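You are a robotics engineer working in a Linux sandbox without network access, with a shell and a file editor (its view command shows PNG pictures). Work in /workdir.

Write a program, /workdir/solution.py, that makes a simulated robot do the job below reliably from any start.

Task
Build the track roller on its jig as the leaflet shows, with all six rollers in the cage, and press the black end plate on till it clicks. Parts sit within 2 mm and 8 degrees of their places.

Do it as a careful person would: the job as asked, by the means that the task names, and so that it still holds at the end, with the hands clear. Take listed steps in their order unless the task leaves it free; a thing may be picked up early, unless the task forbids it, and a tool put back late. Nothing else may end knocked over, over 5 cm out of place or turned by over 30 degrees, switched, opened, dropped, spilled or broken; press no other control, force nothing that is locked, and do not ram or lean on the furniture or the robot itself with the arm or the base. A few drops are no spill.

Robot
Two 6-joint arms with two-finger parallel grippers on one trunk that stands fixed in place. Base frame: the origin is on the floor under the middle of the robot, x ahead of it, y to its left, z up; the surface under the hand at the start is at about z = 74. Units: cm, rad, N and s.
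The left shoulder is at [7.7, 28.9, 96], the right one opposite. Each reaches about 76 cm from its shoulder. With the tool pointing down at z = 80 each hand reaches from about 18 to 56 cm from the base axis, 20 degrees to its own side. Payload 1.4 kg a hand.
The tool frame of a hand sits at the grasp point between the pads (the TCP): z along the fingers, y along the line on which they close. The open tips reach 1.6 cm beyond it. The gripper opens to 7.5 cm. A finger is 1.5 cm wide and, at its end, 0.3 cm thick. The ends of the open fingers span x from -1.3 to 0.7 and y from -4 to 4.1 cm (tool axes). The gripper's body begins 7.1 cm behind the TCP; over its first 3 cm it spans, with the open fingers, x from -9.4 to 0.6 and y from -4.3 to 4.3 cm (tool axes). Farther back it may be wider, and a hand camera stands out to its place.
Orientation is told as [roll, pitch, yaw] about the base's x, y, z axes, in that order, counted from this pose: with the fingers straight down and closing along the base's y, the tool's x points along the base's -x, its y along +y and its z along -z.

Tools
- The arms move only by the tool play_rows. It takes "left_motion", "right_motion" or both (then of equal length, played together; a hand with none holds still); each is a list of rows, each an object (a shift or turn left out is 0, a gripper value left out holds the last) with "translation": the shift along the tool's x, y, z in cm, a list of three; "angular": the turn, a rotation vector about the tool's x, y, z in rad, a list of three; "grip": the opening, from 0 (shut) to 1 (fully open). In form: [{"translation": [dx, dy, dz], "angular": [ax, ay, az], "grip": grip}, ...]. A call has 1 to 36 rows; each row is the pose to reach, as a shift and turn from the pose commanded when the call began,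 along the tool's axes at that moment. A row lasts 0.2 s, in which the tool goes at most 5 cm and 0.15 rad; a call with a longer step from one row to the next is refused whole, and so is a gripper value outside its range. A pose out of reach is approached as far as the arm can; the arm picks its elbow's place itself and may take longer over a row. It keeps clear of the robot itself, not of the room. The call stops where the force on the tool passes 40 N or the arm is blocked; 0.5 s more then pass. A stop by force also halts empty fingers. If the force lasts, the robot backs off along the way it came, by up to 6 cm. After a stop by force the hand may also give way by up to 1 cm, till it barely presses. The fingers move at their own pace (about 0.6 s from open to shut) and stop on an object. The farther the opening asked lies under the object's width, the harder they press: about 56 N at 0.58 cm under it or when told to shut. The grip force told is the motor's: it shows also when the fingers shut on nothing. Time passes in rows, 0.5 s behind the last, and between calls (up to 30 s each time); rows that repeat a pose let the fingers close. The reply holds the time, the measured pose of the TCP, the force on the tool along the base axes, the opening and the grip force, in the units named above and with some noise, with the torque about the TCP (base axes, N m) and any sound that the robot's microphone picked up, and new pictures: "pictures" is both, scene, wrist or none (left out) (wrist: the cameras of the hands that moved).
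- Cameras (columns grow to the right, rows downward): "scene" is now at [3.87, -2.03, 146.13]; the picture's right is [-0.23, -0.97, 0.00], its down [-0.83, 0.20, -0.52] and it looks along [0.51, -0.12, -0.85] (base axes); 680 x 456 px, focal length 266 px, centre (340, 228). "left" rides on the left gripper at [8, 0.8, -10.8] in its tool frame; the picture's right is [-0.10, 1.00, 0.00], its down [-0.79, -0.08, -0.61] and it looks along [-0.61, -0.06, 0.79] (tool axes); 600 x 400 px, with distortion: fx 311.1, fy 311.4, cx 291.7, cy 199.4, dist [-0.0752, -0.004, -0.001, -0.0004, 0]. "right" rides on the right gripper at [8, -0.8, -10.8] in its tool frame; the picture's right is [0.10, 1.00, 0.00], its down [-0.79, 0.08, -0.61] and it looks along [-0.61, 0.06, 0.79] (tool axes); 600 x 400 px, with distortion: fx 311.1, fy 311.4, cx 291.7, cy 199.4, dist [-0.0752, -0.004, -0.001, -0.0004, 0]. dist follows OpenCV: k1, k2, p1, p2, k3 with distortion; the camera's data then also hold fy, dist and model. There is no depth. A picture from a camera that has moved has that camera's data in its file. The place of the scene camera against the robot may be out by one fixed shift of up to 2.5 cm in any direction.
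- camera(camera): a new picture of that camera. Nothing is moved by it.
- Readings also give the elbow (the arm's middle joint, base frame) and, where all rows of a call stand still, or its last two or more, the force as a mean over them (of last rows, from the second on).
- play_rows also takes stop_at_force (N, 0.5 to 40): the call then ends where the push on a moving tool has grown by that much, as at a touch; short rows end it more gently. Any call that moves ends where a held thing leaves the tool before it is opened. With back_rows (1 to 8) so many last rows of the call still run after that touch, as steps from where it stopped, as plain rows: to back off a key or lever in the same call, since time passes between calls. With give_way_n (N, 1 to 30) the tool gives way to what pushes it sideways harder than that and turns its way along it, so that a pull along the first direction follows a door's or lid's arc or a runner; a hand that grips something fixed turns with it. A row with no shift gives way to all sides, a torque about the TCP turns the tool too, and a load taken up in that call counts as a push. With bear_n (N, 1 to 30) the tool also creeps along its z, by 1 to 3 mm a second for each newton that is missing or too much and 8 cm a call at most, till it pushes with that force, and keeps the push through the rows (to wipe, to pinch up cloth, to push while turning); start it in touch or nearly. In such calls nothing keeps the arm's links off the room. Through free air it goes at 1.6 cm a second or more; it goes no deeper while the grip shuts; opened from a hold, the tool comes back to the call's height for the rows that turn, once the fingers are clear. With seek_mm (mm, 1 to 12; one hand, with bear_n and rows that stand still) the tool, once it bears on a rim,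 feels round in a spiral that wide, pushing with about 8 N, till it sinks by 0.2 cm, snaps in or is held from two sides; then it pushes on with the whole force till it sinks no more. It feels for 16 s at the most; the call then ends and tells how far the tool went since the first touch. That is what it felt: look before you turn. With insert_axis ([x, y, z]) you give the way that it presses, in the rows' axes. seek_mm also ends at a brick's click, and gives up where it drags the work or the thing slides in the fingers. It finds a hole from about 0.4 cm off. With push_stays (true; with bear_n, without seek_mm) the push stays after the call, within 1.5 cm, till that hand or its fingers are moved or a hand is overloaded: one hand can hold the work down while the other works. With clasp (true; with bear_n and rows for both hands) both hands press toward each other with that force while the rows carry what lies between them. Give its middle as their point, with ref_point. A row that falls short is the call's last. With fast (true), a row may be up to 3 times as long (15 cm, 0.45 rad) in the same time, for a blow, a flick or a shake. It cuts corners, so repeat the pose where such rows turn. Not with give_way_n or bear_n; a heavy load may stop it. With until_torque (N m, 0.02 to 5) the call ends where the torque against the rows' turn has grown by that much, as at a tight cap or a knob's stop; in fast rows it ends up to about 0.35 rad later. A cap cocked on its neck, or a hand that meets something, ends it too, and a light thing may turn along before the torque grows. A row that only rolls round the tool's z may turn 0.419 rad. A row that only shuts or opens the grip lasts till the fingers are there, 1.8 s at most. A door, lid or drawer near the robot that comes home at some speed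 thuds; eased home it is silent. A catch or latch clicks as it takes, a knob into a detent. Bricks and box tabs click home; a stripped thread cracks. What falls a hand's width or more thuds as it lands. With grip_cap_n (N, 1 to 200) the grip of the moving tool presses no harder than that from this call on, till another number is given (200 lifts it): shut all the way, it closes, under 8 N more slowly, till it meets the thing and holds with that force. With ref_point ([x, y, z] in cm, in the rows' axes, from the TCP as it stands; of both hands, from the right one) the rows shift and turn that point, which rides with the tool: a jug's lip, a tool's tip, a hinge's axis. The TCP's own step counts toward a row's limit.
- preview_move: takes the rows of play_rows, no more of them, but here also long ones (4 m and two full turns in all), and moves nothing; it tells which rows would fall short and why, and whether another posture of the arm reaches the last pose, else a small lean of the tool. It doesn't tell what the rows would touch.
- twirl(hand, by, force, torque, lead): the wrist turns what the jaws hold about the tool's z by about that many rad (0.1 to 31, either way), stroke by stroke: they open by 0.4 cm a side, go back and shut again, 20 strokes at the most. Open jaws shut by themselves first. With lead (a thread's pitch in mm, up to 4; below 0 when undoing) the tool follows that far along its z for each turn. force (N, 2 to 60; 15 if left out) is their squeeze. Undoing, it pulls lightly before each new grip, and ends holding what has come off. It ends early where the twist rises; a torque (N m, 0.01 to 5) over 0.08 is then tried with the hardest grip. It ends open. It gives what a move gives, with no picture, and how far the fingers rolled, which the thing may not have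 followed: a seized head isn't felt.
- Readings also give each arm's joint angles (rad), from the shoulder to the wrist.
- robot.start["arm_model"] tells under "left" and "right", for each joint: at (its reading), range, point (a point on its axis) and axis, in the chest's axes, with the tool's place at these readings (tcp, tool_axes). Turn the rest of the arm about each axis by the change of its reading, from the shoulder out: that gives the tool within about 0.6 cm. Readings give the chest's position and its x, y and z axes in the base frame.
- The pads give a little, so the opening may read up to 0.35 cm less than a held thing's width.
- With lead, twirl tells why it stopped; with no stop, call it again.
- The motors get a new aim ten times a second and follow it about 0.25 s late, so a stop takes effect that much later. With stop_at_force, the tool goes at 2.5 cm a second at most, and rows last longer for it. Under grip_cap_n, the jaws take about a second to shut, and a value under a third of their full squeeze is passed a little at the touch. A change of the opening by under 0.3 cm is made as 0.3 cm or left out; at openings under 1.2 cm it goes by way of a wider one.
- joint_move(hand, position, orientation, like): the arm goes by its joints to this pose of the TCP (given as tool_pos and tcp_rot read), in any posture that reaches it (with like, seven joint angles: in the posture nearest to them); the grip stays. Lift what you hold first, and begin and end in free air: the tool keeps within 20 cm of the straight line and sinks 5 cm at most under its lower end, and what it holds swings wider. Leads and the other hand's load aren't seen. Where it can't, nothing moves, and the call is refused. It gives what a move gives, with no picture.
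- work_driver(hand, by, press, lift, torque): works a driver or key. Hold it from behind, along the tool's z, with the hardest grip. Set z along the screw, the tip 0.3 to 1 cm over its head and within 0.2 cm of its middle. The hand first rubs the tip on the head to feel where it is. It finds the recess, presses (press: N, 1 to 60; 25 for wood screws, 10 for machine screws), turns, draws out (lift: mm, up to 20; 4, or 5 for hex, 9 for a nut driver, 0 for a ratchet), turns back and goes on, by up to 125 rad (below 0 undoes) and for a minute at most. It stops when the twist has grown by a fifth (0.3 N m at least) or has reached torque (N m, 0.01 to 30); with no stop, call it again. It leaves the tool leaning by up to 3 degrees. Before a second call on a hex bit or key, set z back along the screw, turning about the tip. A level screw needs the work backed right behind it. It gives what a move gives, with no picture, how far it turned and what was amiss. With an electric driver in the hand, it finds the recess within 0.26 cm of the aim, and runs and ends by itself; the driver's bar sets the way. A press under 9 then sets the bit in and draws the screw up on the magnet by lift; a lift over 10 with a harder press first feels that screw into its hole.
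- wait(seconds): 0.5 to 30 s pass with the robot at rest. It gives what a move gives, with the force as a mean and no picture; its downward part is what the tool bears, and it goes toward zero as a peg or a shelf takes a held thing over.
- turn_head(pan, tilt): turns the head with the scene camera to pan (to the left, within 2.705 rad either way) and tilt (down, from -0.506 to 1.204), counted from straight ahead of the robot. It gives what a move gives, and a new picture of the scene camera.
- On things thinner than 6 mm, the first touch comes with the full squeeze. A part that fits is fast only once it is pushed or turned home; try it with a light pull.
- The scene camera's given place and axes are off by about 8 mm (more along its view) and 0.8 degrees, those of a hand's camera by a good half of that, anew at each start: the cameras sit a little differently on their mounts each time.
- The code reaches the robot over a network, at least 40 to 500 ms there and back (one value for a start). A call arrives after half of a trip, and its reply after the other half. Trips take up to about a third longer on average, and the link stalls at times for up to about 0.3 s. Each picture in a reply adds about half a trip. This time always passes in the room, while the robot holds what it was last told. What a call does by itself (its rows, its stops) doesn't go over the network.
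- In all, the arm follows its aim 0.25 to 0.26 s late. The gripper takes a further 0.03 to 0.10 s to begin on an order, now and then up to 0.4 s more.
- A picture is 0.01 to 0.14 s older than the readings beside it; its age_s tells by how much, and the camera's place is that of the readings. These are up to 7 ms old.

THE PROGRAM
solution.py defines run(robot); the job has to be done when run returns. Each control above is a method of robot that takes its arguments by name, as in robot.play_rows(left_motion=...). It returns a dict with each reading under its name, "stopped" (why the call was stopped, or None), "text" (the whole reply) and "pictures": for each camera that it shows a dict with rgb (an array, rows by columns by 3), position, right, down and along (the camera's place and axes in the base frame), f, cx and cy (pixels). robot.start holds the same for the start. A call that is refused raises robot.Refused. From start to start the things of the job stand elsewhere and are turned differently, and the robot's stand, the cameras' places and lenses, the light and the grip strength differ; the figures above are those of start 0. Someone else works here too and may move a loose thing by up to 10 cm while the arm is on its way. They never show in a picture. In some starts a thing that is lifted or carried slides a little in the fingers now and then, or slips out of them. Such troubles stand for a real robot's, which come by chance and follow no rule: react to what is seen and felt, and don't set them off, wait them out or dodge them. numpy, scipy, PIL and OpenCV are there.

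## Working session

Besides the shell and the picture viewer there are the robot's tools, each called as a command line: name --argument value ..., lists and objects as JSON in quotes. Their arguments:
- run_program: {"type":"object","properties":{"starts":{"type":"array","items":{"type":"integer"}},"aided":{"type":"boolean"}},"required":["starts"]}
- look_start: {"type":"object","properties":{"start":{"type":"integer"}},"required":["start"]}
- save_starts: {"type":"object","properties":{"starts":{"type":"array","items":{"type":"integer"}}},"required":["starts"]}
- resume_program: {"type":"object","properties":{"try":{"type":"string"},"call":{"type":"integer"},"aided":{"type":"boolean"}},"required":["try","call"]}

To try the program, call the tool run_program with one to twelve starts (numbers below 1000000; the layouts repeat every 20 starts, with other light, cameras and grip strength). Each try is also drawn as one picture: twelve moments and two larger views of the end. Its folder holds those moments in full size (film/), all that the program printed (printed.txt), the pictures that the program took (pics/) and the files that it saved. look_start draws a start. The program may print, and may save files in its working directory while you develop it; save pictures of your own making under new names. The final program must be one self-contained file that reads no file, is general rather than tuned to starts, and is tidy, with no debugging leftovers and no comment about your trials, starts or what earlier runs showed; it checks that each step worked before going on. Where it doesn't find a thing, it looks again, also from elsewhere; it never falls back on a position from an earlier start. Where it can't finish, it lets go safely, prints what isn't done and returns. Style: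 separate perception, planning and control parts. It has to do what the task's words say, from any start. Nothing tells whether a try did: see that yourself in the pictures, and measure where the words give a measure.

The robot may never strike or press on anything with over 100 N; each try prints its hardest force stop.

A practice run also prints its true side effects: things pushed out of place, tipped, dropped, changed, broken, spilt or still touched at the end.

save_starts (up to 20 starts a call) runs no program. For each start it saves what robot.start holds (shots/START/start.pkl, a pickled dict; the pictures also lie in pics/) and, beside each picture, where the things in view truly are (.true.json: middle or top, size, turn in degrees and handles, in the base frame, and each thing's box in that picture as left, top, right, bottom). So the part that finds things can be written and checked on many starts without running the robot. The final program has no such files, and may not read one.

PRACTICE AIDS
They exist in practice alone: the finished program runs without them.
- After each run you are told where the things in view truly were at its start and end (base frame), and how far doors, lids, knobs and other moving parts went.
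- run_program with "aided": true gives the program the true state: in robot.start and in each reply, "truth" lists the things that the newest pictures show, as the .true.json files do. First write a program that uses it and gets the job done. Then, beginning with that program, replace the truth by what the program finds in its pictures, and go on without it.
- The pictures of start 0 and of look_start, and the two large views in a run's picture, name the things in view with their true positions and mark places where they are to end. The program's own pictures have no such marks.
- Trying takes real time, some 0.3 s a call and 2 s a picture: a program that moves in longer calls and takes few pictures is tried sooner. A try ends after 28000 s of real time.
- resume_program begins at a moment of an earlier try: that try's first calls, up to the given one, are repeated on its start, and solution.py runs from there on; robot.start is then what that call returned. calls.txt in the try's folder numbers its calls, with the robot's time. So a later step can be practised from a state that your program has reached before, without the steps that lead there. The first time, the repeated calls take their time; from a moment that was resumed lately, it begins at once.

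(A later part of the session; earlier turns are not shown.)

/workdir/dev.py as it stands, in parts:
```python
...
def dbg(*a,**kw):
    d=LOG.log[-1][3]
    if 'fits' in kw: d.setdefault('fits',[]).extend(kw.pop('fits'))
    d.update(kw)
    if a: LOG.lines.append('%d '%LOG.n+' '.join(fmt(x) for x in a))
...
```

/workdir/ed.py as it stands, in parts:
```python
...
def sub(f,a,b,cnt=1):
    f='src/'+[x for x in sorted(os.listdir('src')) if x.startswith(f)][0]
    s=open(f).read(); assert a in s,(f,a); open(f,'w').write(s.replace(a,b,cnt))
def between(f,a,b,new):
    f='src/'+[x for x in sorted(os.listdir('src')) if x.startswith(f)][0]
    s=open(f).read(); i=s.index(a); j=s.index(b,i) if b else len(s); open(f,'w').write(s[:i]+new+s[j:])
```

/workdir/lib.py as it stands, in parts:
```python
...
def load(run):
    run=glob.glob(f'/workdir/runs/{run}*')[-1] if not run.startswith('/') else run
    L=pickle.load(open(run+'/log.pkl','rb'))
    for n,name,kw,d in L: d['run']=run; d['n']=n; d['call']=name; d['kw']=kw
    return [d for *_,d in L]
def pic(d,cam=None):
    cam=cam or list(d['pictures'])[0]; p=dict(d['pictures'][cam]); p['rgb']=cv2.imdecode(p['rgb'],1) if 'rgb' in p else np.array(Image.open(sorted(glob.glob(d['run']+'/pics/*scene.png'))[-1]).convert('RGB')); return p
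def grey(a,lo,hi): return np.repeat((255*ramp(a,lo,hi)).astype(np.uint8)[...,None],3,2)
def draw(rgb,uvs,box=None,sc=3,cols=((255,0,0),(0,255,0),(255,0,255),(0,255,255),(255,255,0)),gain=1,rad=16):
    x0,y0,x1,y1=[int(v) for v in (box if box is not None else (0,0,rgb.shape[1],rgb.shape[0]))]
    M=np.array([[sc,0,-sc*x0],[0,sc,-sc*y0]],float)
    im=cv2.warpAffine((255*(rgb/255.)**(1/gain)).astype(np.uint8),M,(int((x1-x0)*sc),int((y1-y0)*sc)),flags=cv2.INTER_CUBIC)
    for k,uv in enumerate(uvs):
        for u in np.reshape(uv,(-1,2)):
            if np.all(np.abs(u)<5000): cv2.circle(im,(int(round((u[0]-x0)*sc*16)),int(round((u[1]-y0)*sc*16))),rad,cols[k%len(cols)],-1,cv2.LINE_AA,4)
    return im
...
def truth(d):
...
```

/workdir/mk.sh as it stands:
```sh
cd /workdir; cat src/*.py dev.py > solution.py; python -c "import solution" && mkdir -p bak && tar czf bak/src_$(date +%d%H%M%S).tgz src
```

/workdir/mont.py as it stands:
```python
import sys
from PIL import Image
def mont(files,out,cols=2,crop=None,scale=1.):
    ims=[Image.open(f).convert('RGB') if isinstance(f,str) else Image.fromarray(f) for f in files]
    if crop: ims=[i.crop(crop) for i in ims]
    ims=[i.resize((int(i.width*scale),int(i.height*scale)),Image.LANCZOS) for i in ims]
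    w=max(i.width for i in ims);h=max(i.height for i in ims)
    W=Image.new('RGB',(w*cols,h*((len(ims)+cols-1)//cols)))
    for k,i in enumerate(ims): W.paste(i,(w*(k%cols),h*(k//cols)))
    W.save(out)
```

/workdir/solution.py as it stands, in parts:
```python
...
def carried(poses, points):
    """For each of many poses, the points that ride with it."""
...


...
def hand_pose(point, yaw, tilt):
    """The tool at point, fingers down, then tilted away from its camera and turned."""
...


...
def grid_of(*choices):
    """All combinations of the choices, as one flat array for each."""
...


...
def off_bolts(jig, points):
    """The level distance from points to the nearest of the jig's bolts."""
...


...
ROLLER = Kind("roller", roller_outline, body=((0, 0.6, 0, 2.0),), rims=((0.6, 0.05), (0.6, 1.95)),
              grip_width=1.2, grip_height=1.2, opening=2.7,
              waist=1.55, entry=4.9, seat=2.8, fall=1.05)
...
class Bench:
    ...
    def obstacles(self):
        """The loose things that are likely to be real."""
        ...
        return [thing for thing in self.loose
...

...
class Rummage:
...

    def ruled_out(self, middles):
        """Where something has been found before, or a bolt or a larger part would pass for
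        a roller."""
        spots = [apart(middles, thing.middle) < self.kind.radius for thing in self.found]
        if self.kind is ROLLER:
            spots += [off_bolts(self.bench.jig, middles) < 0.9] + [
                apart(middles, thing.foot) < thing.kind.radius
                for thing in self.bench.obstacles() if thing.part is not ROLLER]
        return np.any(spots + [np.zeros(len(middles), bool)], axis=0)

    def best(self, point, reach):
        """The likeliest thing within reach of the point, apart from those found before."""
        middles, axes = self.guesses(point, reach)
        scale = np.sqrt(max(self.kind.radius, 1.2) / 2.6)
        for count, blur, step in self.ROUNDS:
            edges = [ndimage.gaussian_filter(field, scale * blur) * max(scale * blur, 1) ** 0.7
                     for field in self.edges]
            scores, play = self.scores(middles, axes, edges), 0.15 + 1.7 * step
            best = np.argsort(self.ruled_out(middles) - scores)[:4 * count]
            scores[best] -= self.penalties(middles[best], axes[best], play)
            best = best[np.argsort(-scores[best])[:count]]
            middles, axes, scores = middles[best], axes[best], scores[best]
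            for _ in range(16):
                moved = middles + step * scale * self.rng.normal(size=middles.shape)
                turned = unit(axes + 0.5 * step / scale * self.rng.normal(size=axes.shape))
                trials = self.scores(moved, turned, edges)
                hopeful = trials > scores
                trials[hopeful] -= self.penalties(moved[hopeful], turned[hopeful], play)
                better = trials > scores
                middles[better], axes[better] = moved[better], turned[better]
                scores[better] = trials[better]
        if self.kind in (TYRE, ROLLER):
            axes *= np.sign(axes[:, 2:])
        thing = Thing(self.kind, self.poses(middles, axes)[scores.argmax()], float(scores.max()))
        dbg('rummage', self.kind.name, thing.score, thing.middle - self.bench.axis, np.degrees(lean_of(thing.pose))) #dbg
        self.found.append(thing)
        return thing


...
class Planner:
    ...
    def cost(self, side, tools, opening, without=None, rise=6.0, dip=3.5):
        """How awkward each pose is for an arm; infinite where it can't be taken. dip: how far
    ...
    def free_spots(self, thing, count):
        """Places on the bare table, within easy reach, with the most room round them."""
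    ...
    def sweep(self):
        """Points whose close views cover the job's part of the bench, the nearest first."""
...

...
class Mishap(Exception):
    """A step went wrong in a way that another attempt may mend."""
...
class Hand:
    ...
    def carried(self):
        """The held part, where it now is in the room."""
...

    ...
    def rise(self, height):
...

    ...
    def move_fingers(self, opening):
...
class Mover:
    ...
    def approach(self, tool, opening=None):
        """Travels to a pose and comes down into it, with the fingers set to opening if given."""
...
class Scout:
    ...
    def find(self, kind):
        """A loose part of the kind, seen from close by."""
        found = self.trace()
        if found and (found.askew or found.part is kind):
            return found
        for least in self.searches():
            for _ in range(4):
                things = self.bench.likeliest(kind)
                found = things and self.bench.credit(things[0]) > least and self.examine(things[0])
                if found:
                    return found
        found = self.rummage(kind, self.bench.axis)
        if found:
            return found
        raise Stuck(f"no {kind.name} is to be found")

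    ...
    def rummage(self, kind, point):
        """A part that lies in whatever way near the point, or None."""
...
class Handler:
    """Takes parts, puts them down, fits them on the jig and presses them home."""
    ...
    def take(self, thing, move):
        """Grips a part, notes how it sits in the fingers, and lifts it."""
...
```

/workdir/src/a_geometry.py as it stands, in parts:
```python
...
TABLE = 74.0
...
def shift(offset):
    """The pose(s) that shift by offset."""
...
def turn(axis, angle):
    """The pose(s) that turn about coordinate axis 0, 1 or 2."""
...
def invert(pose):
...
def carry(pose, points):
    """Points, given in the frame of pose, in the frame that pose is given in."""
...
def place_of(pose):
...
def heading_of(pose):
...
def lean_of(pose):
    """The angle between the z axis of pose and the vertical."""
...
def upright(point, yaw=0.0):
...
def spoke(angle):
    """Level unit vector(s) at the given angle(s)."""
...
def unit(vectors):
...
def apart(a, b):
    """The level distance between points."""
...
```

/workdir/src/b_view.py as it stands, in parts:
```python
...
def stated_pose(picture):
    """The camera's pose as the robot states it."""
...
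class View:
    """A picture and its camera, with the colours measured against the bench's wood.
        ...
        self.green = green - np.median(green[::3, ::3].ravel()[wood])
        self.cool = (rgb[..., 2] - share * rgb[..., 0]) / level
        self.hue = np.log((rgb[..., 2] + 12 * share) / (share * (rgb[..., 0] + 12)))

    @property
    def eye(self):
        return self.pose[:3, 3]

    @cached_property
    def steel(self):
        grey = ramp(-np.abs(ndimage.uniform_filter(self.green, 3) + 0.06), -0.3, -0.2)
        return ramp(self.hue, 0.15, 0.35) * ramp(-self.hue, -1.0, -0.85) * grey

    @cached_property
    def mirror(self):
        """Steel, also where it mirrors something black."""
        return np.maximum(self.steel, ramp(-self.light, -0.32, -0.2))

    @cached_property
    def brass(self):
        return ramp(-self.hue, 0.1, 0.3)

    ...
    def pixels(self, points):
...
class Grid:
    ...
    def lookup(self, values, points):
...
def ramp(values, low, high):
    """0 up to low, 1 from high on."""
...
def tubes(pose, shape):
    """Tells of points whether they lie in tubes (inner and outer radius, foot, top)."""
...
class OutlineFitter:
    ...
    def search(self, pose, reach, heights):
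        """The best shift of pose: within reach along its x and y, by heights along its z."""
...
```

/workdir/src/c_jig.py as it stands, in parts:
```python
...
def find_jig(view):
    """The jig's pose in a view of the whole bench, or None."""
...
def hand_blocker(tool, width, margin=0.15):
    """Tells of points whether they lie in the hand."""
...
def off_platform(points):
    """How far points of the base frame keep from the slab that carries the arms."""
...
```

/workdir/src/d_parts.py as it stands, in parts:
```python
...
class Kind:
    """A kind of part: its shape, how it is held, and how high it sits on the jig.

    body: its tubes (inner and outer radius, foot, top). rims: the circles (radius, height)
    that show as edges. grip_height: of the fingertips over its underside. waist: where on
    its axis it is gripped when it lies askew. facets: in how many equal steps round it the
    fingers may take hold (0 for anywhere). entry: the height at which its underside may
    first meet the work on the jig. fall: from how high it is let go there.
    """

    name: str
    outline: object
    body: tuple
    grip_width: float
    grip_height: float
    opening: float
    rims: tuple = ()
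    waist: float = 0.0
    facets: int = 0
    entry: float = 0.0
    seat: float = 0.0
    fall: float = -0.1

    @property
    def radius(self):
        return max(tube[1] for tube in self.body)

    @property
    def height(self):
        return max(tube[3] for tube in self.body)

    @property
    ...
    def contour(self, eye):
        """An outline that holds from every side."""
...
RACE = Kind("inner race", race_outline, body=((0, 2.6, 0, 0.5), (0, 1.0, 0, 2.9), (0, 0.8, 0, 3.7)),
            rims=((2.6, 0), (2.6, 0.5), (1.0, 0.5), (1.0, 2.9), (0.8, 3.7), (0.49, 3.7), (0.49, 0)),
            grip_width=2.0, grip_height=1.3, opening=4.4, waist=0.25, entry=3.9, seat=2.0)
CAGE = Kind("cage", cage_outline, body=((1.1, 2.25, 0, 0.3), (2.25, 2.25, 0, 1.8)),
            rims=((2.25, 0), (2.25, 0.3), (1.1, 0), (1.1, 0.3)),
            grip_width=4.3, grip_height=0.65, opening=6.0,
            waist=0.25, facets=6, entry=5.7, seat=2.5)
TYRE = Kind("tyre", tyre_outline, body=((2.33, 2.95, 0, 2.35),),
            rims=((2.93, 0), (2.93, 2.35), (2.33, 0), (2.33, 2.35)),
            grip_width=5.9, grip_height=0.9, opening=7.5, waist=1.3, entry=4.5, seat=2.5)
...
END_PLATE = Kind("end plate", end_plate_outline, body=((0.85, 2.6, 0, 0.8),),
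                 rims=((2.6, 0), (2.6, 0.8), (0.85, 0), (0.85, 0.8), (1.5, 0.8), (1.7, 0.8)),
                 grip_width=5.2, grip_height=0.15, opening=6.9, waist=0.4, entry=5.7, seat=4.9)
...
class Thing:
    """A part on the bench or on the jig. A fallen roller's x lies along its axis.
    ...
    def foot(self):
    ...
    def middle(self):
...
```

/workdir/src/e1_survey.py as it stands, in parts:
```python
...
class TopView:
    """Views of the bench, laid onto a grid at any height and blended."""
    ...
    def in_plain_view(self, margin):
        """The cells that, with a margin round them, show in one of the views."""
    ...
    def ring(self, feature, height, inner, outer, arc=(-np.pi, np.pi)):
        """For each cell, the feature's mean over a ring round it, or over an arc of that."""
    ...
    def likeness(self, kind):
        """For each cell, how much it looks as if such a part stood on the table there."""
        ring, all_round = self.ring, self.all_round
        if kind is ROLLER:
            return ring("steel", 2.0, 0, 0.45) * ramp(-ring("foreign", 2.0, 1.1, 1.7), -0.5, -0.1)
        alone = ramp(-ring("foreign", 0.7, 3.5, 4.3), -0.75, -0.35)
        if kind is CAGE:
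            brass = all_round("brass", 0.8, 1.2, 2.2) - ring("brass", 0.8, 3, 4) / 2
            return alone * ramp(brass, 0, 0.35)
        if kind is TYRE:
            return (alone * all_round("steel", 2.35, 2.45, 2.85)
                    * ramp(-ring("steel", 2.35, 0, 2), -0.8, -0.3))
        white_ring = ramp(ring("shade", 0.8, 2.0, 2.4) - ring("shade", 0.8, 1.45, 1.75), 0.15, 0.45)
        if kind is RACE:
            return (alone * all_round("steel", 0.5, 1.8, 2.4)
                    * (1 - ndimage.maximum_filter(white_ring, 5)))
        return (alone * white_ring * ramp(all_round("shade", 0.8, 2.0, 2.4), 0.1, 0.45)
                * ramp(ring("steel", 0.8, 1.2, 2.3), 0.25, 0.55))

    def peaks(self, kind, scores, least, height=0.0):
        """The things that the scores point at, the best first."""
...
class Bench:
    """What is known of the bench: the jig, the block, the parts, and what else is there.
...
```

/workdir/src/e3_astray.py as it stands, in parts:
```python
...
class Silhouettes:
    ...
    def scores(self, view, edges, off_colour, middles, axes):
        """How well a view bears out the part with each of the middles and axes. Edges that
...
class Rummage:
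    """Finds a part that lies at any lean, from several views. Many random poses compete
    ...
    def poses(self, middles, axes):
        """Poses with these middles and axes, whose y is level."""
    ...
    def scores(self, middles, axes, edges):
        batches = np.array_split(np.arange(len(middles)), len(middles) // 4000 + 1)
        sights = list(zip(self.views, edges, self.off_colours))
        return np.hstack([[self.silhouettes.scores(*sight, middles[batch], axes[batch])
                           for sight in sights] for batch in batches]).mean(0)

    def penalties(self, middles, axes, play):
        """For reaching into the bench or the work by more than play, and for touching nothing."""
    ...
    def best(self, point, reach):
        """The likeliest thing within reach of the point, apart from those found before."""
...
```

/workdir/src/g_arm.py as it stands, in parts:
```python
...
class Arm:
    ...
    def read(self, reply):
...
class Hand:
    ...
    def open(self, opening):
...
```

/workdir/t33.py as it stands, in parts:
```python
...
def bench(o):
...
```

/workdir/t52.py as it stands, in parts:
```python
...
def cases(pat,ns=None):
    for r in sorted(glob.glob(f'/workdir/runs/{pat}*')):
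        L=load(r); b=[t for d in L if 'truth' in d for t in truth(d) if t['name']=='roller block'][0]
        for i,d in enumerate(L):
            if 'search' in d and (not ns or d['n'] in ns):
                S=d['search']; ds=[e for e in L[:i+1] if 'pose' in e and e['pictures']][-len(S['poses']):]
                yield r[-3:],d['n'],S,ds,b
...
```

```bash
cd /workdir; cat > t64.py <<'E'
from t52 import *
c=list(cases('038_start1330',[238]))[0]
r,n,S,ds,b=c; kind=RACE; B=Bench.__new__(Bench); B.jig=S['jig']; B.built=[]; B.loose=[]; B.block=S['block']
Bk=upright(np.r_[b['centre'][:2],74],np.radians(b['yaw']+90)); to=B.jig@invert(Bk@shift([1.5,13.5,0]))
vs=[]
for d,p in zip(ds,S['poses']):
    v=View(pic(d),d['pose'],[hand_blocker(d['tool'],d['width']+0.1)]); v.unblocked; v.pose=p; v.rgb=pic(d)['rgb']; vs.append(v)
P=carry(to,np.array([35.0,14.6,75.6])); print(P,[d['n'] for d in ds])
R=Rummage(vs,B,kind); o=R.best(P,1.5); print(o.score,o.middle,np.degrees(lean_of(o.pose)))
ims=[]
for v,e,oc in zip(vs,R.edges,R.off_colours):
    print(R.silhouettes.scores(v,e,oc,o.middle[None],o.pose[None,:3,2]), R.silhouettes.scores(v,e,0*oc,o.middle[None],o.pose[None,:3,2]))
    u=v.pixels(o.middle); box=(u[0]-50,u[1]-50,u[0]+50,u[1]+50)
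    pts=v.pixels(carry(o.pose,kind.contour(carry(invert(o.pose),v.eye))[:,:3]))
    ims+= [draw(v.rgb,[],box,4),draw(v.rgb,[pts],box,4,rad=10),draw(grey(np.abs(e),0,1),[],box,4)]
mont(ims,'a.png',3)
E
python t64.py
```

```text
[35.582 13.309 75.6  ] [225, 229, 233, 238]
0.030891796573996544 [35.819 13.034 76.425] 14.098875608044036
[-0.037] [0.046]
[-0.075] [0.]
[0.141] [0.193]
[0.13] [0.199]
```

View /workdir/a.png

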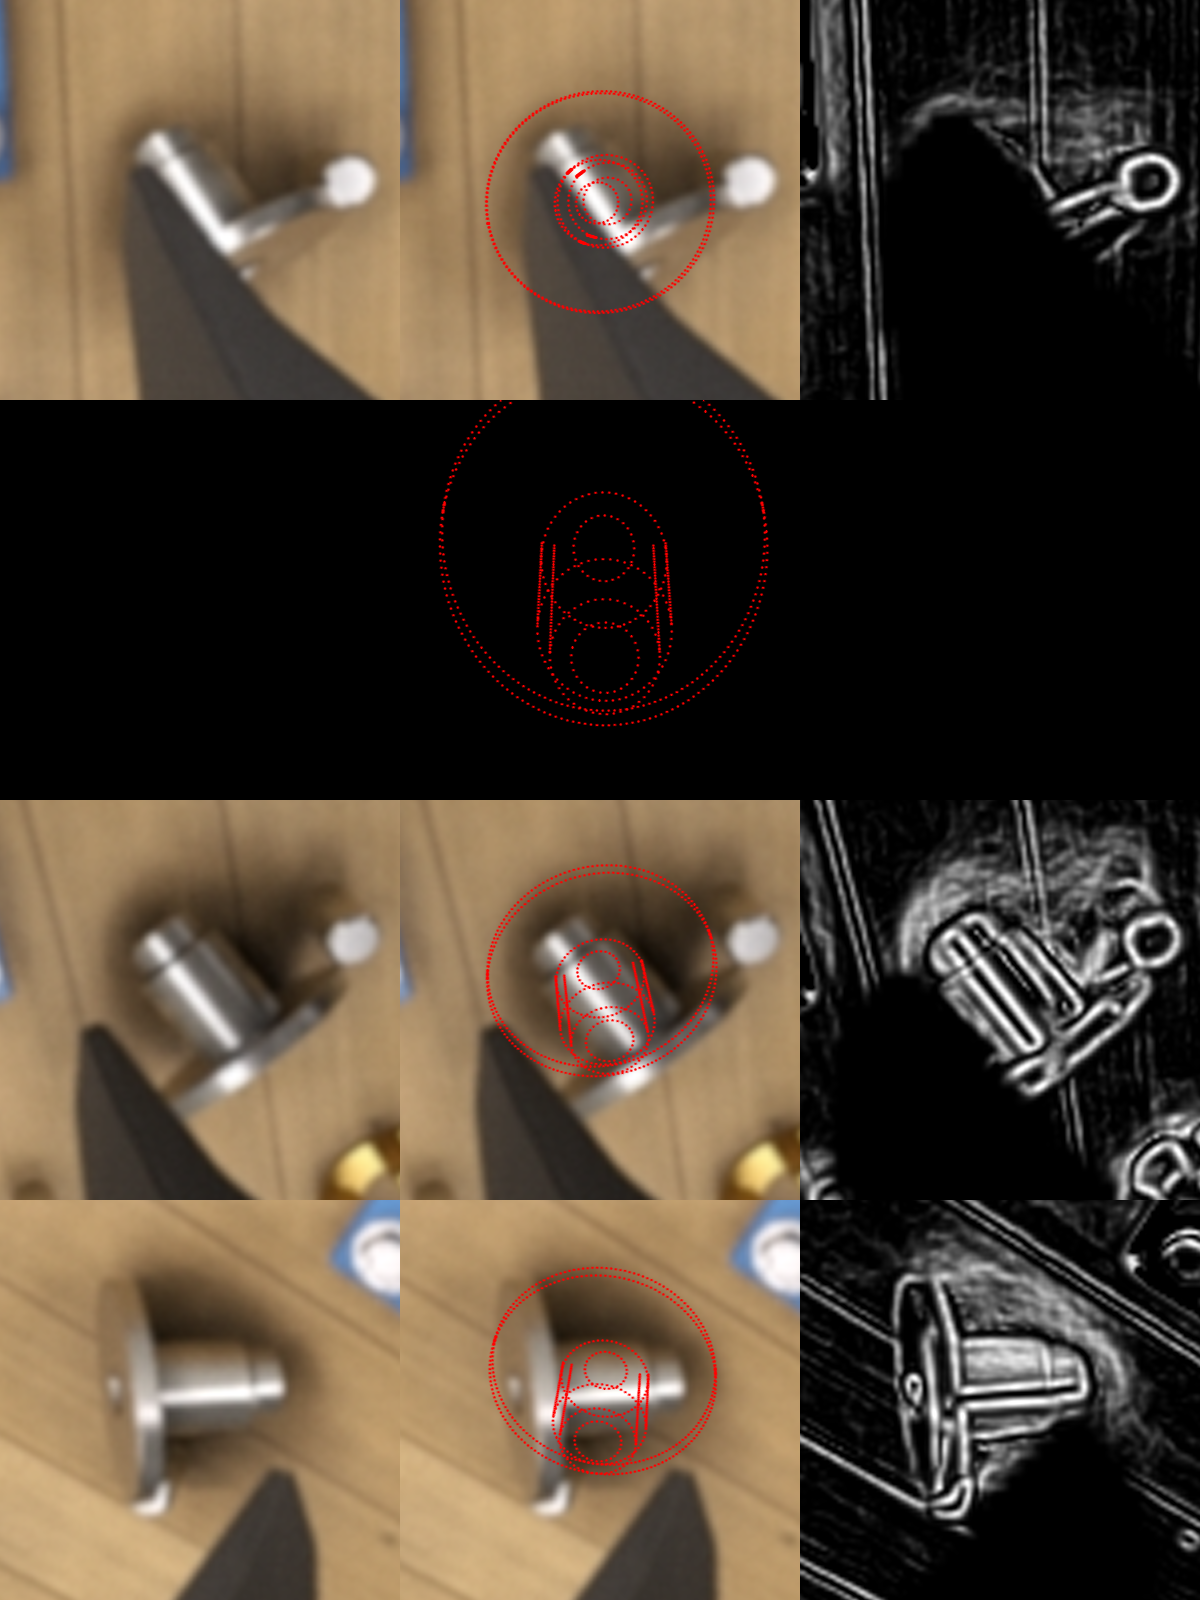

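```bash
cd /workdir; cat > t64.py <<'E'
from t52 import *
c=list(cases('038_start1330',[238]))[0]
r,n,S,ds,b=c; kind=RACE; B=Bench.__new__(Bench); B.jig=S['jig']; B.built=[]; B.loose=[]; B.block=S['block']
Bk=upright(np.r_[b['centre'][:2],74],np.radians(b['yaw']+90)); to=B.jig@invert(Bk@shift([1.5,13.5,0]))
vs=[]
for d,p in list(zip(ds,S['poses']))[2:]:
    v=View(pic(d),d['pose'],[hand_blocker(d['tool'],d['width']+0.1)]); v.unblocked; v.pose=p; v.rgb=pic(d)['rgb']; vs.append(v)
P=carry(to,np.array([35.0,14.6,75.6])); print(P,[d['n'] for d in ds])
R=Rummage(vs,B,kind); o=R.best(P,1.5); print(o.score,o.middle,np.degrees(lean_of(o.pose)))
rng=np.random.default_rng(0); N=100000
M=P+rng.normal(size=(N,3))*[.3,.3,.15]; a=rng.uniform(0,6.3,N); l=np.radians(119+2*rng.normal(size=N)); A=spoke(a)*np.sin(l)[:,None]+np.cos(l)[:,None]*Z
s=R.scores(M,A,[ndimage.gaussian_filter(e,0.6) for e in R.edges]); k=s.argmax(); o=Thing(RACE,R.poses(M,A)[k]); print(s[k],M[k],R.penalties(M[k:k+1],A[k:k+1],0.2))
ims=[]
for v,e,oc in zip(vs,R.edges,R.off_colours):
    print(R.silhouettes.scores(v,e,oc,o.middle[None],o.pose[None,:3,2]), R.silhouettes.scores(v,e,0*oc,o.middle[None],o.pose[None,:3,2]))
    u=v.pixels(o.middle); box=(u[0]-50,u[1]-50,u[0]+50,u[1]+50)
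    eye=carry(invert(o.pose),v.eye); rows=kind.contour(eye)
    rays = rows[:, None, :3] + unit(eye - rows[:, None, :3]) * np.arange(0.05, 7, 0.05)[:, None]
    rows = rows[~tubes(np.eye(4), kind.core)(rays).any(1)]
    pts=v.pixels(carry(o.pose,rows[:,:3]))
    ims+= [draw(grey(oc,0,1),[],box,4),draw(v.rgb,[pts],box,4,rad=10),draw(grey(np.abs(e),0,1),[pts],box,4,rad=10)]
mont(ims,'a.png',3)
E
python t64.py
```

```text
[35.582 13.309 75.6  ] [225, 229, 233, 238]
0.12748882174491882 [35.369 13.243 76.223] 12.639362123794877
0.11408465 [35.538 13.223 75.577] [1.]
[0.153] [0.229]
[0.116] [0.205]
```

View /workdir/a.png

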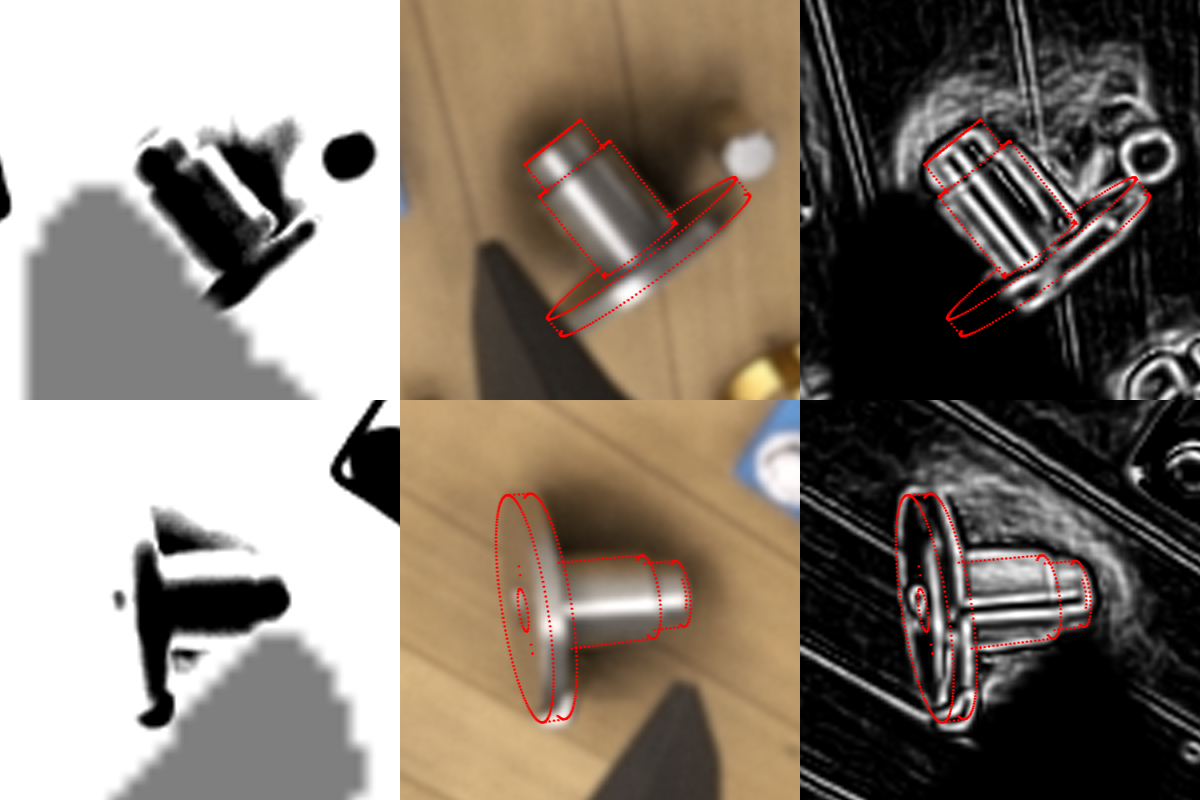

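```bash
cd /workdir; nproc; cat ed.py; cat > t65.py <<'E'
# old and new 'alone' at true large parts, in head views and close views
from lib import *
from multiprocessing import Pool
NAMES={'flanged inner race':RACE,'brass cage':CAGE,'steel tyre':TYRE,'black end plate':END_PLATE}
def job(r):
    L=load(r); out=[]
    b=[t for d in L if 'truth' in d for t in truth(d) if t['name']=='roller block'][0]
    head=[d for d in L if d['call']=='turn_head'][0]; p=pic(head); v=View(p,stated_pose(p)); seen=find_jig(v)
    seen = seen @ turn(2, np.pi * (seen[0, 0] < 0)); jig = upright(np.r_[place_of(seen)[:2], TABLE], heading_of(seen)); v.pose=jig@invert(seen)@v.pose
    to=jig@invert(upright(np.r_[b['centre'][:2],74],np.radians(b['yaw']+90))@shift([1.5,13.5,0]))
    if apart(place_of(to)*0+carry(to,np.array(b['centre'])),np.array(b['centre']))>5: to=np.eye(4)
    views=[('head',v,head)]
    for d in L:
        if 'pose' in d and d['pictures'] and d['width']>7 and d['n']>66 and d.get('load') is None:
            views.append((d['n'],View(pic(d),d['pose'],[hand_blocker(d['tool'],d['width']+0.1),lambda P:off_platform(P)<0.2]),d))
    for n,v,d in views:
        v.wood=1-v.foreign
        for t in truth(d):
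            if t['name'] in NAMES and t['centre'][2]<76.2:
                P=carry(to,np.r_[t['centre'][:2],74]); A=TopView([v],P,7); 
                if not A.grid.lookup(A.in_plain_view(1.2),P): continue
                k=NAMES[t['name']]; sc=A.likeness(k)*(apart(A.grid.xy,P)<1.2); i=np.unravel_index(sc.argmax(),sc.shape)
                if sc[i]>0.3: out.append((r[-9:],n,k.name,sc[i],1-A.ring('foreign',0.7,3.5,4.3)[i],A.ring('wood',0.7,3.5,4.3)[i]))
    return out
with Pool() as p: R=sum(p.map(job,sorted(glob.glob('/workdir/runs/03[58]_*'))),[])
pickle.dump(R,open('al.pkl','wb'))
for head in (True,False):
    S=[x for x in R if (x[1]=='head')==head]; a=np.array([x[3:] for x in S]); print(head,len(S),np.percentile(a[:,1],[0,1,5,50]),np.percentile(a[:,2],[0,1,5,50]))
    for x in sorted(S,key=lambda x:x[5])[:8]: print('  ',x[:3],np.round(x[3:],2))
E
time python t65.py
```

```text
2
import os; os.chdir('/workdir')
def sub(f,a,b,cnt=1):
    f='src/'+[x for x in sorted(os.listdir('src')) if x.startswith(f)][0]
    s=open(f).read(); assert a in s,(f,a); open(f,'w').write(s.replace(a,b,cnt))
def between(f,a,b,new):
    f='src/'+[x for x in sorted(os.listdir('src')) if x.startswith(f)][0]
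    s=open(f).read(); i=s.index(a); j=s.index(b,i) if b else len(s); open(f,'w').write(s[:i]+new+s[j:])
True 93 [0.534 0.556 0.681 1.   ] [0.534 0.556 0.681 1.   ]
   ('start1312', 'head', 'end plate') [0.71 0.53 0.53]
   ('_start472', 'head', 'end plate') [0.77 0.56 0.56]
   ('start1303', 'head', 'inner race') [0.53 0.63 0.63]
   ('_start445', 'head', 'end plate') [1.   0.68 0.68]
   ('_start466', 'head', 'cage') [0.96 0.68 0.68]
   ('_start466', 'head', 'tyre') [0.98 0.68 0.68]
   ('start1313', 'head', 'inner race') [1.  0.7 0.7]
   ('_start477', 'head', 'tyre') [0.98 0.75 0.75]
False 412 [0.636 0.701 0.765 1.   ] [0.363 0.457 0.633 0.942]
   ('start1310', 70, 'cage') [0.74 1.   0.36]
   ('start1307', 88, 'inner race') [0.63 0.9  0.37]
   ('start1330', 193, 'end plate') [0.33 1.   0.41]
   ('start1318', 183, 'end plate') [0.45 1.   0.42]
   ('start1330', 70, 'cage') [1.   1.   0.46]
   ('_start445', 237, 'end plate') [0.37 0.95 0.46]
   ('_start445', 92, 'cage') [1.   1.   0.49]
   ('start1330', 373, 'cage') [0.88 1.   0.51]
real	1m22.008s
user	2m9.437s
sys	0m12.391s
```

```bash
cd /workdir; cat > t66.py <<'E'
from lib import *
L=load('038_start1330')
for d in L:
    if 'pose' in d and d['pictures'] and 260<d['n']<400:
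        v=View(pic(d),d['pose'],[hand_blocker(d['tool'],d['width']+0.1),lambda P:off_platform(P)<0.2]); v.wood=1-v.foreign
        A=TopView([v],(22,place_of(d['tool'])[1]),16); s=A.likeness(RACE)*A.in_plain_view(1.2)*(A.grid.xy[...,0]>16)
        print(d['n'],[(np.round(t.foot[:2]).tolist(),round(t.score,2),round(float(A.grid.lookup(A.ring('wood',0.7,3.5,4.3),t.foot)),2),round(float(A.grid.lookup(A.ring('foreign',0.7,3.5,4.3),t.foot)),2)) for t in A.peaks(RACE,s,0.3)])
E
python t66.py | cut -c1-220 | head -20
```

```text
264 [([18.0, -6.0], 0.76, 0.22, 0.45), ([20.0, -26.0], 0.7, 0.28, 0.44), ([17.0, -15.0], 0.41, 0.19, 0.55)]
268 [([18.0, -9.0], 0.79, 0.39, 0.34), ([18.0, -0.0], 0.73, 0.26, 0.35)]
272 [([19.0, 5.0], 0.71, 0.15, 0.43), ([18.0, -13.0], 0.65, 0.38, 0.34), ([18.0, -21.0], 0.52, 0.2, 0.51), ([18.0, -8.0], 0.41, 0.35, 0.27)]
276 [([18.0, 8.0], 0.96, 0.33, 0.32), ([18.0, -1.0], 0.86, 0.37, 0.35), ([18.0, 18.0], 0.8, 0.11, 0.42), ([19.0, -9.0], 0.62, 0.36, 0.39)]
282 [([18.0, 8.0], 0.91, 0.37, 0.36), ([18.0, 1.0], 0.86, 0.38, 0.35), ([18.0, 16.0], 0.62, 0.11, 0.5), ([18.0, -5.0], 0.53, 0.28, 0.51)]
286 [([18.0, 11.0], 0.89, 0.36, 0.36), ([18.0, 3.0], 0.83, 0.38, 0.35), ([19.0, 21.0], 0.66, 0.11, 0.46), ([19.0, 28.0], 0.31, 0.37, 0.6)]
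290 [([18.0, 14.0], 0.91, 0.35, 0.37), ([18.0, 5.0], 0.8, 0.37, 0.37), ([18.0, 23.0], 0.65, 0.09, 0.47)]
294 [([18.0, 3.0], 0.86, 0.28, 0.32), ([18.0, -6.0], 0.81, 0.37, 0.35), ([19.0, 8.0], 0.63, 0.1, 0.45), ([18.0, -11.0], 0.57, 0.27, 0.48), ([18.0, -17.0], 0.4, 0.24, 0.56)]
298 [([21.0, -17.0], 0.85, 0.31, 0.39), ([17.0, -13.0], 0.74, 0.27, 0.42), ([18.0, -3.0], 0.64, 0.26, 0.5), ([21.0, -9.0], 0.45, 0.5, 0.41), ([18.0, 5.0], 0.31, 0.17, 0.63)]
302 [([18.0, -6.0], 0.81, 0.1, 0.42), ([18.0, -19.0], 0.76, 0.37, 0.43), ([20.0, -32.0], 0.48, 0.28, 0.51), ([18.0, -26.0], 0.43, 0.14, 0.58)]
306 [([18.0, 16.0], 0.87, 0.35, 0.36), ([18.0, 8.0], 0.78, 0.39, 0.35), ([19.0, 27.0], 0.66, 0.1, 0.46), ([18.0, 2.0], 0.59, 0.31, 0.47), ([19.0, 33.0], 0.31, 0.34, 0.6)]
310 [([18.0, 19.0], 0.83, 0.34, 0.38), ([18.0, 10.0], 0.76, 0.36, 0.35), ([19.0, 30.0], 0.68, 0.1, 0.45), ([18.0, 5.0], 0.64, 0.33, 0.45)]
314 [([21.0, -8.0], 0.77, 0.59, 0.41), ([17.0, -16.0], 0.7, 0.58, 0.4), ([21.0, -29.0], 0.46, 0.49, 0.51), ([21.0, -21.0], 0.41, 0.47, 0.53)]
319 [([21.0, 1.0], 0.79, 0.46, 0.23), ([21.0, 8.0], 0.67, 0.46, 0.47), ([18.0, 24.0], 0.4, 0.23, 0.59)]
323 [([18.0, 3.0], 0.95, 0.39, 0.29), ([18.0, -5.0], 0.84, 0.37, 0.38), ([18.0, 12.0], 0.78, 0.11, 0.43), ([19.0, -11.0], 0.67, 0.27, 0.43)]
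327 [([18.0, 6.0], 0.93, 0.33, 0.32), ([18.0, -3.0], 0.86, 0.39, 0.35), ([18.0, 13.0], 0.62, 0.11, 0.49), ([18.0, -12.0], 0.45, 0.24, 0.55)]
331 [([18.0, 26.0], 0.94, 0.35, 0.32), ([18.0, 18.0], 0.83, 0.24, 0.29), ([18.0, 12.0], 0.63, 0.4, 0.46), ([19.0, 32.0], 0.4, 0.24, 0.57), ([19.0, 38.0], 0.31, 0.31, 0.62), ([19.0, 44.0], 0.31, 0.27, 0.61)]
335 [([18.0, 23.0], 0.8, 0.35, 0.36), ([18.0, 15.0], 0.76, 0.38, 0.36), ([19.0, 36.0], 0.69, 0.13, 0.45), ([19.0, 28.0], 0.59, 0.25, 0.46), ([19.0, 42.0], 0.36, 0.38, 0.58)]
339 [([21.0, 19.0], 0.61, 0.37, 0.46), ([21.0, 25.0], 0.45, 0.31, 0.57), ([38.0, 10.0], 0.31, 0.55, 0.39)]
343 [([19.0, -1.0], 0.83, 0.13, 0.4), ([18.0, -20.0], 0.68, 0.39, 0.35), ([18.0, -28.0], 0.45, 0.16, 0.56), ([18.0, -14.0], 0.34, 0.31, 0.28)]
```

```bash
cd /workdir; python - <<'E'
from ed import *
sub('b_','''    @cached_property
    def shade(self):''','''    @cached_property
    def wood(self):
        return 1 - self.foreign

    @cached_property
    def shade(self):''')
sub('e1','''        alone = ramp(-ring("foreign", 0.7, 3.5, 4.3), -0.75, -0.35)''','''        alone = ramp(ring("wood", 0.7, 3.5, 4.3), 0.3, 0.6)''')
s=open('t52.py').read()
s=s.replace("B.jig=S['jig'];","B.jig=S['jig']; B.loose=[];").replace("if 'search' in d and (not ns or d['n'] in ns):","if 'search' in d and (not ns or d['n'] in ns) and re.search(os.environ.get('KIND','.'),d['search']['kind']):").replace("from lib import *","from lib import *\nimport re")
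open('t52.py','w').write(s)
E
(KIND=race timeout 560 python t52.py '02[79]_start2[45]*') 2>&1 | cut -c1-170
```

```text
240 114 inner race 11 28s 0.26 [0.  6.6 2.2] e0.2 t12/13
240 130 inner race 1.2 27s 0.45 [0.  6.6 2.3] e0.1 t14/13
241 140 inner race 11 33s 0.33 [-6.  -0.3  2.3] e0.1 t11/13
241 157 inner race 1.2 28s 0.47 [-6.  -0.3  2.4] e0.0 t12/13
245 114 inner race 11 56s 0.20 [ 7.4 -1.3  2. ] e11.6 t2/138 | 0.11 [-0.1  0.1  2.5] e8.7 t0/138
245 670 inner race 11 60s 0.22 [ 7.3 -1.3  2. ] e11.6 t2/138 | 0.11 [-0.   0.1  2.5] e8.7 t0/138
246 115 inner race 11 24s 0.28 [1.4 0.3 4.8] e0.1 t39/39
246 131 inner race 1.2 23s 0.31 [1.4 0.3 4.8] e0.2 t40/39
249 139 inner race 11 55s 0.07 [-0.1 -0.1  2.5] e9.2 t1/119 | 0.06 [-9.2 -1.1  1.6] e0.1 t120/119
249 162 inner race 1.2 25s 0.14 [-9.2 -1.1  1.4] e0.2 t119/119
255 121 inner race 11 30s 0.30 [3.3 0.1 3.7] e0.1 t37/37
255 137 inner race 1.2 24s 0.27 [3.3 0.  3.7] e0.1 t37/37
240 115 inner race 11 30s 0.31 [0.1 6.8 2.3] e0.0 t11/12
240 132 inner race 1.2 24s 0.45 [0.1 6.8 2.2] e0.1 t12/12
245 113 inner race 11 57s 0.24 [ 7.2 -1.3  2. ] e8.9 t2/119 | 0.15 [ 0.9 -7.6  1.7] e0.1 t119/119
245 134 inner race 1.2 24s 0.11 [ 1.  -7.7  1.6] e0.1 t122/119
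246 114 inner race 11 26s 0.30 [ 2.9 -0.2  3.9] e0.1 t45/45
246 130 inner race 1.2 23s 0.33 [ 2.8 -0.2  3.8] e0.1 t44/45
255 120 inner race 11 27s 0.42 [6.2 0.2 2.3] e0.1 t10/12
255 137 inner race 1.2 17s 0.45 [6.3 0.3 2.4] e0.1 t11/12
```

```bash
cd /workdir; python - <<'E'
from ed import *
sub('d_','''    first meet the work on the jig. fall: from how high it is let go there.
''','''    first meet the work on the jig. fall: from how high it is let go there. topple: the lean
    at which it comes to rest if it is knocked over.
''')
sub('d_','''    fall: float = -0.1
''','''    fall: float = -0.1
    topple: float = np.inf
''')
sub('d_','''            grip_width=2.0, grip_height=1.3, opening=4.4, waist=0.25, entry=3.9, seat=2.0)''','''            grip_width=2.0, grip_height=1.3, opening=4.4,
            waist=0.25, entry=3.9, seat=2.0, topple=2.08)''')
sub('e3','''        batches = np.array_split(np.arange(len(middles)), len(middles) // 4000 + 1)
        sights = list(zip(self.views, edges, self.off_colours))
        return np.hstack([[self.silhouettes.scores(*sight, middles[batch], axes[batch])
                           for sight in sights] for batch in batches]).mean(0)
''','''        """A toppled part mirrors the wood and shows faintly, which is made up for."""
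        batches = np.array_split(np.arange(len(middles)), len(middles) // 4000 + 1)
        sights = list(zip(self.views, edges, self.off_colours))
        toppled = ramp(-np.abs(np.arccos(np.clip(axes[:, 2], -1, 1)) - self.kind.topple), -0.15, -0.03)
        return np.hstack([[self.silhouettes.scores(*sight, middles[batch], axes[batch])
                           for sight in sights] for batch in batches]).mean(0) + 0.05 * toppled
''')
E
cat > t67.py <<'E'
from t52 import *
if __name__=='__main__':
    from multiprocessing import Pool
    C=[c for c in cases('02[79]_start2[45]*') if c[2]['reach']<2 and c[2]['kind'] in('cage','tyre','end plate')][:12]+list(cases('038_start1330',[260,609,238]))+list(cases('02[79]_start249',[139,162]))+list(cases('029_start245',[113,134]))
    K=[c[2]['kind'] for c in C]
    for c in C: c[2]['kind']='inner race'
    with Pool() as p:
        for k,l in zip(K,p.imap(job,C)): print(k,l,flush=True)
E
timeout 570 python t67.py | cut -c1-170
```

```text
cage 240 239 inner race 1.2 27s 0.03 [3.6 4.6 3.1] e5.9 t6/0
tyre 240 366 inner race 1.2 30s 0.12 [-0.8  1.8  5.2] e2.4 t170/0
end plate 240 2556 inner race 1.2 33s 0.23 [-0.1 -6.7  2.8] e6.8 t5/0
cage 241 273 inner race 1.2 25s 0.11 [ 8.4 -1.3  2. ] e8.7 t8/0
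tyre 241 400 inner race 1.2 29s 0.09 [ 1.2 -0.7  3.3] e1.5 t121/0
end plate 241 828 inner race 1.2 29s 0.09 [0.4 0.5 5.9] e2.2 t117/0
end plate 241 845 inner race 1.2 27s 0.07 [1.9 3.  2.6] e3.7 t118/0
cage 246 242 inner race 1.2 20s 0.08 [7.6 3.3 2.2] e8.4 t6/0
cage 249 282 inner race 1.2 26s 0.06 [-3.8 -8.7  3.2] e9.5 t6/0
tyre 249 396 inner race 1.2 32s 0.10 [ 1.7 -0.8  4.8] e2.1 t118/0
end plate 249 1095 inner race 1.2 34s 0.19 [-1.  -0.2  7.3] e3.7 t12/0
cage 255 263 inner race 1.2 24s 0.07 [-4.  -5.2  3.1] e6.6 t5/0
inner race 330 238 inner race 11 59s 0.11 [0.  0.1 2.5] e10.7 t0/119 | 0.08 [-8.9  6.1  1.5] e0.1 t121/119
inner race 330 260 inner race 1.2 26s 0.10 [ 6.2 12.1  3.1] e16.2 t22/119
inner race 330 609 inner race 1.2 29s 0.10 [ 5.9 13.1  3.2] e16.4 t25/119
inner race 249 139 inner race 11 27s 0.10 [-9.3 -1.1  1.5] e0.1 t119/119
inner race 249 162 inner race 1.2 26s 0.19 [-9.2 -1.2  1.4] e0.2 t119/119
inner race 245 113 inner race 11 45s 0.23 [ 7.  -1.3  2. ] e8.7 t7/119 | 0.20 [ 0.9 -7.6  1.7] e0.1 t119/119
inner race 245 134 inner race 1.2 26s 0.16 [ 1.  -7.7  1.6] e0.1 t121/119
```

```bash
cd /workdir; python - <<'E'
from ed import *
between('e3','    def ruled_out(self, middles):','    def best(','''    def ruled_out(self, middles):
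        """Where something has been found before, or another part or a bolt would pass for
        this one."""
        small = self.kind is ROLLER
        spots = [apart(middles, thing.middle) < self.kind.radius for thing in self.found]
        spots += [apart(middles, thing.foot) < (thing.kind.radius if small else 1.2)
                  for thing in self.bench.obstacles() if thing.part not in (ROLLER, self.kind)]
        return np.any(spots + [small & (off_bolts(self.bench.jig, middles) < 0.9)], axis=0)

''')
sub('h_','''        found = self.rummage(kind, self.bench.axis)
        if found:
            return found
        raise Stuck''','''        axis, further = self.bench.axis, [] if kind is ROLLER else self.mover.planner.sweep()
        for point in sorted(further + [axis], key=partial(apart, axis)):
            found = self.rummage(kind, point)
            if found:
                return found
        raise Stuck''')
E
cat > dev_topple.py <<'E'

real_insert=Handler.insert
TOP={}
def insert(self,move):
    hand,kind,P=self.hand,self.hand.load.kind,self.mover.planner
    if not TOP:
        TOP['rng']=rng=np.random.default_rng(int(abs(sum(LOG.start['left_tool_pos'])*1000+sum(LOG.start['right_tool_pos'])*77700)))
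        TOP['todo']=[RACE,[CAGE,TYRE,END_PLATE][rng.integers(3)]]
    rng=TOP['rng']
    if kind not in TOP['todo']: return real_insert(self,move)
    TOP['todo'].remove(kind)
    spots=[s for s in P.free_spots(Thing(kind,upright(self.bench.axis)),12) if apart(s,self.bench.axis)<22]
    best=(np.inf,None)
    for spot in rng.permutation(spots)[:4]:
        yaws,tilts=grid_of(np.radians(np.arange(0,360,15)),move.take[1]+np.radians([-88,88,-82,82]))
        tools=hand_pose(spot+5.0*Z+0*spoke(yaws),yaws,tilts)
        for h in (0,2,4):
            c=P.cost(hand.side,shift(h*Z)@tools,6.0)+h
            if c.min()<best[0]: best=(c.min(),shift(h*Z)@tools[c.argmin()])
    if best[1] is None: dbg('NO TOPPLE'); return real_insert(self,move)
    self.mover.approach(best[1]); load=hand.load; dbg('DROPPED',kind.name,hand.carried.middle,hand.carried.middle-self.bench.axis,np.degrees(lean_of(hand.carried.pose)))
    hand.open(kind.opening+0.0); hand.rise(6.0)
    self.mover.approach(shift(5*Z)@upright(place_of(move.goal),move.put[0])@invert(load.pose)); hand.move_fingers(0); hand.load=load
    raise Mishap('test drop')
Handler.insert=insert
E
sh mk.sh; cat src/*.py dev.py dev_topple.py > solution.py; python -c "import solution"
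```

```text
(no output)
```

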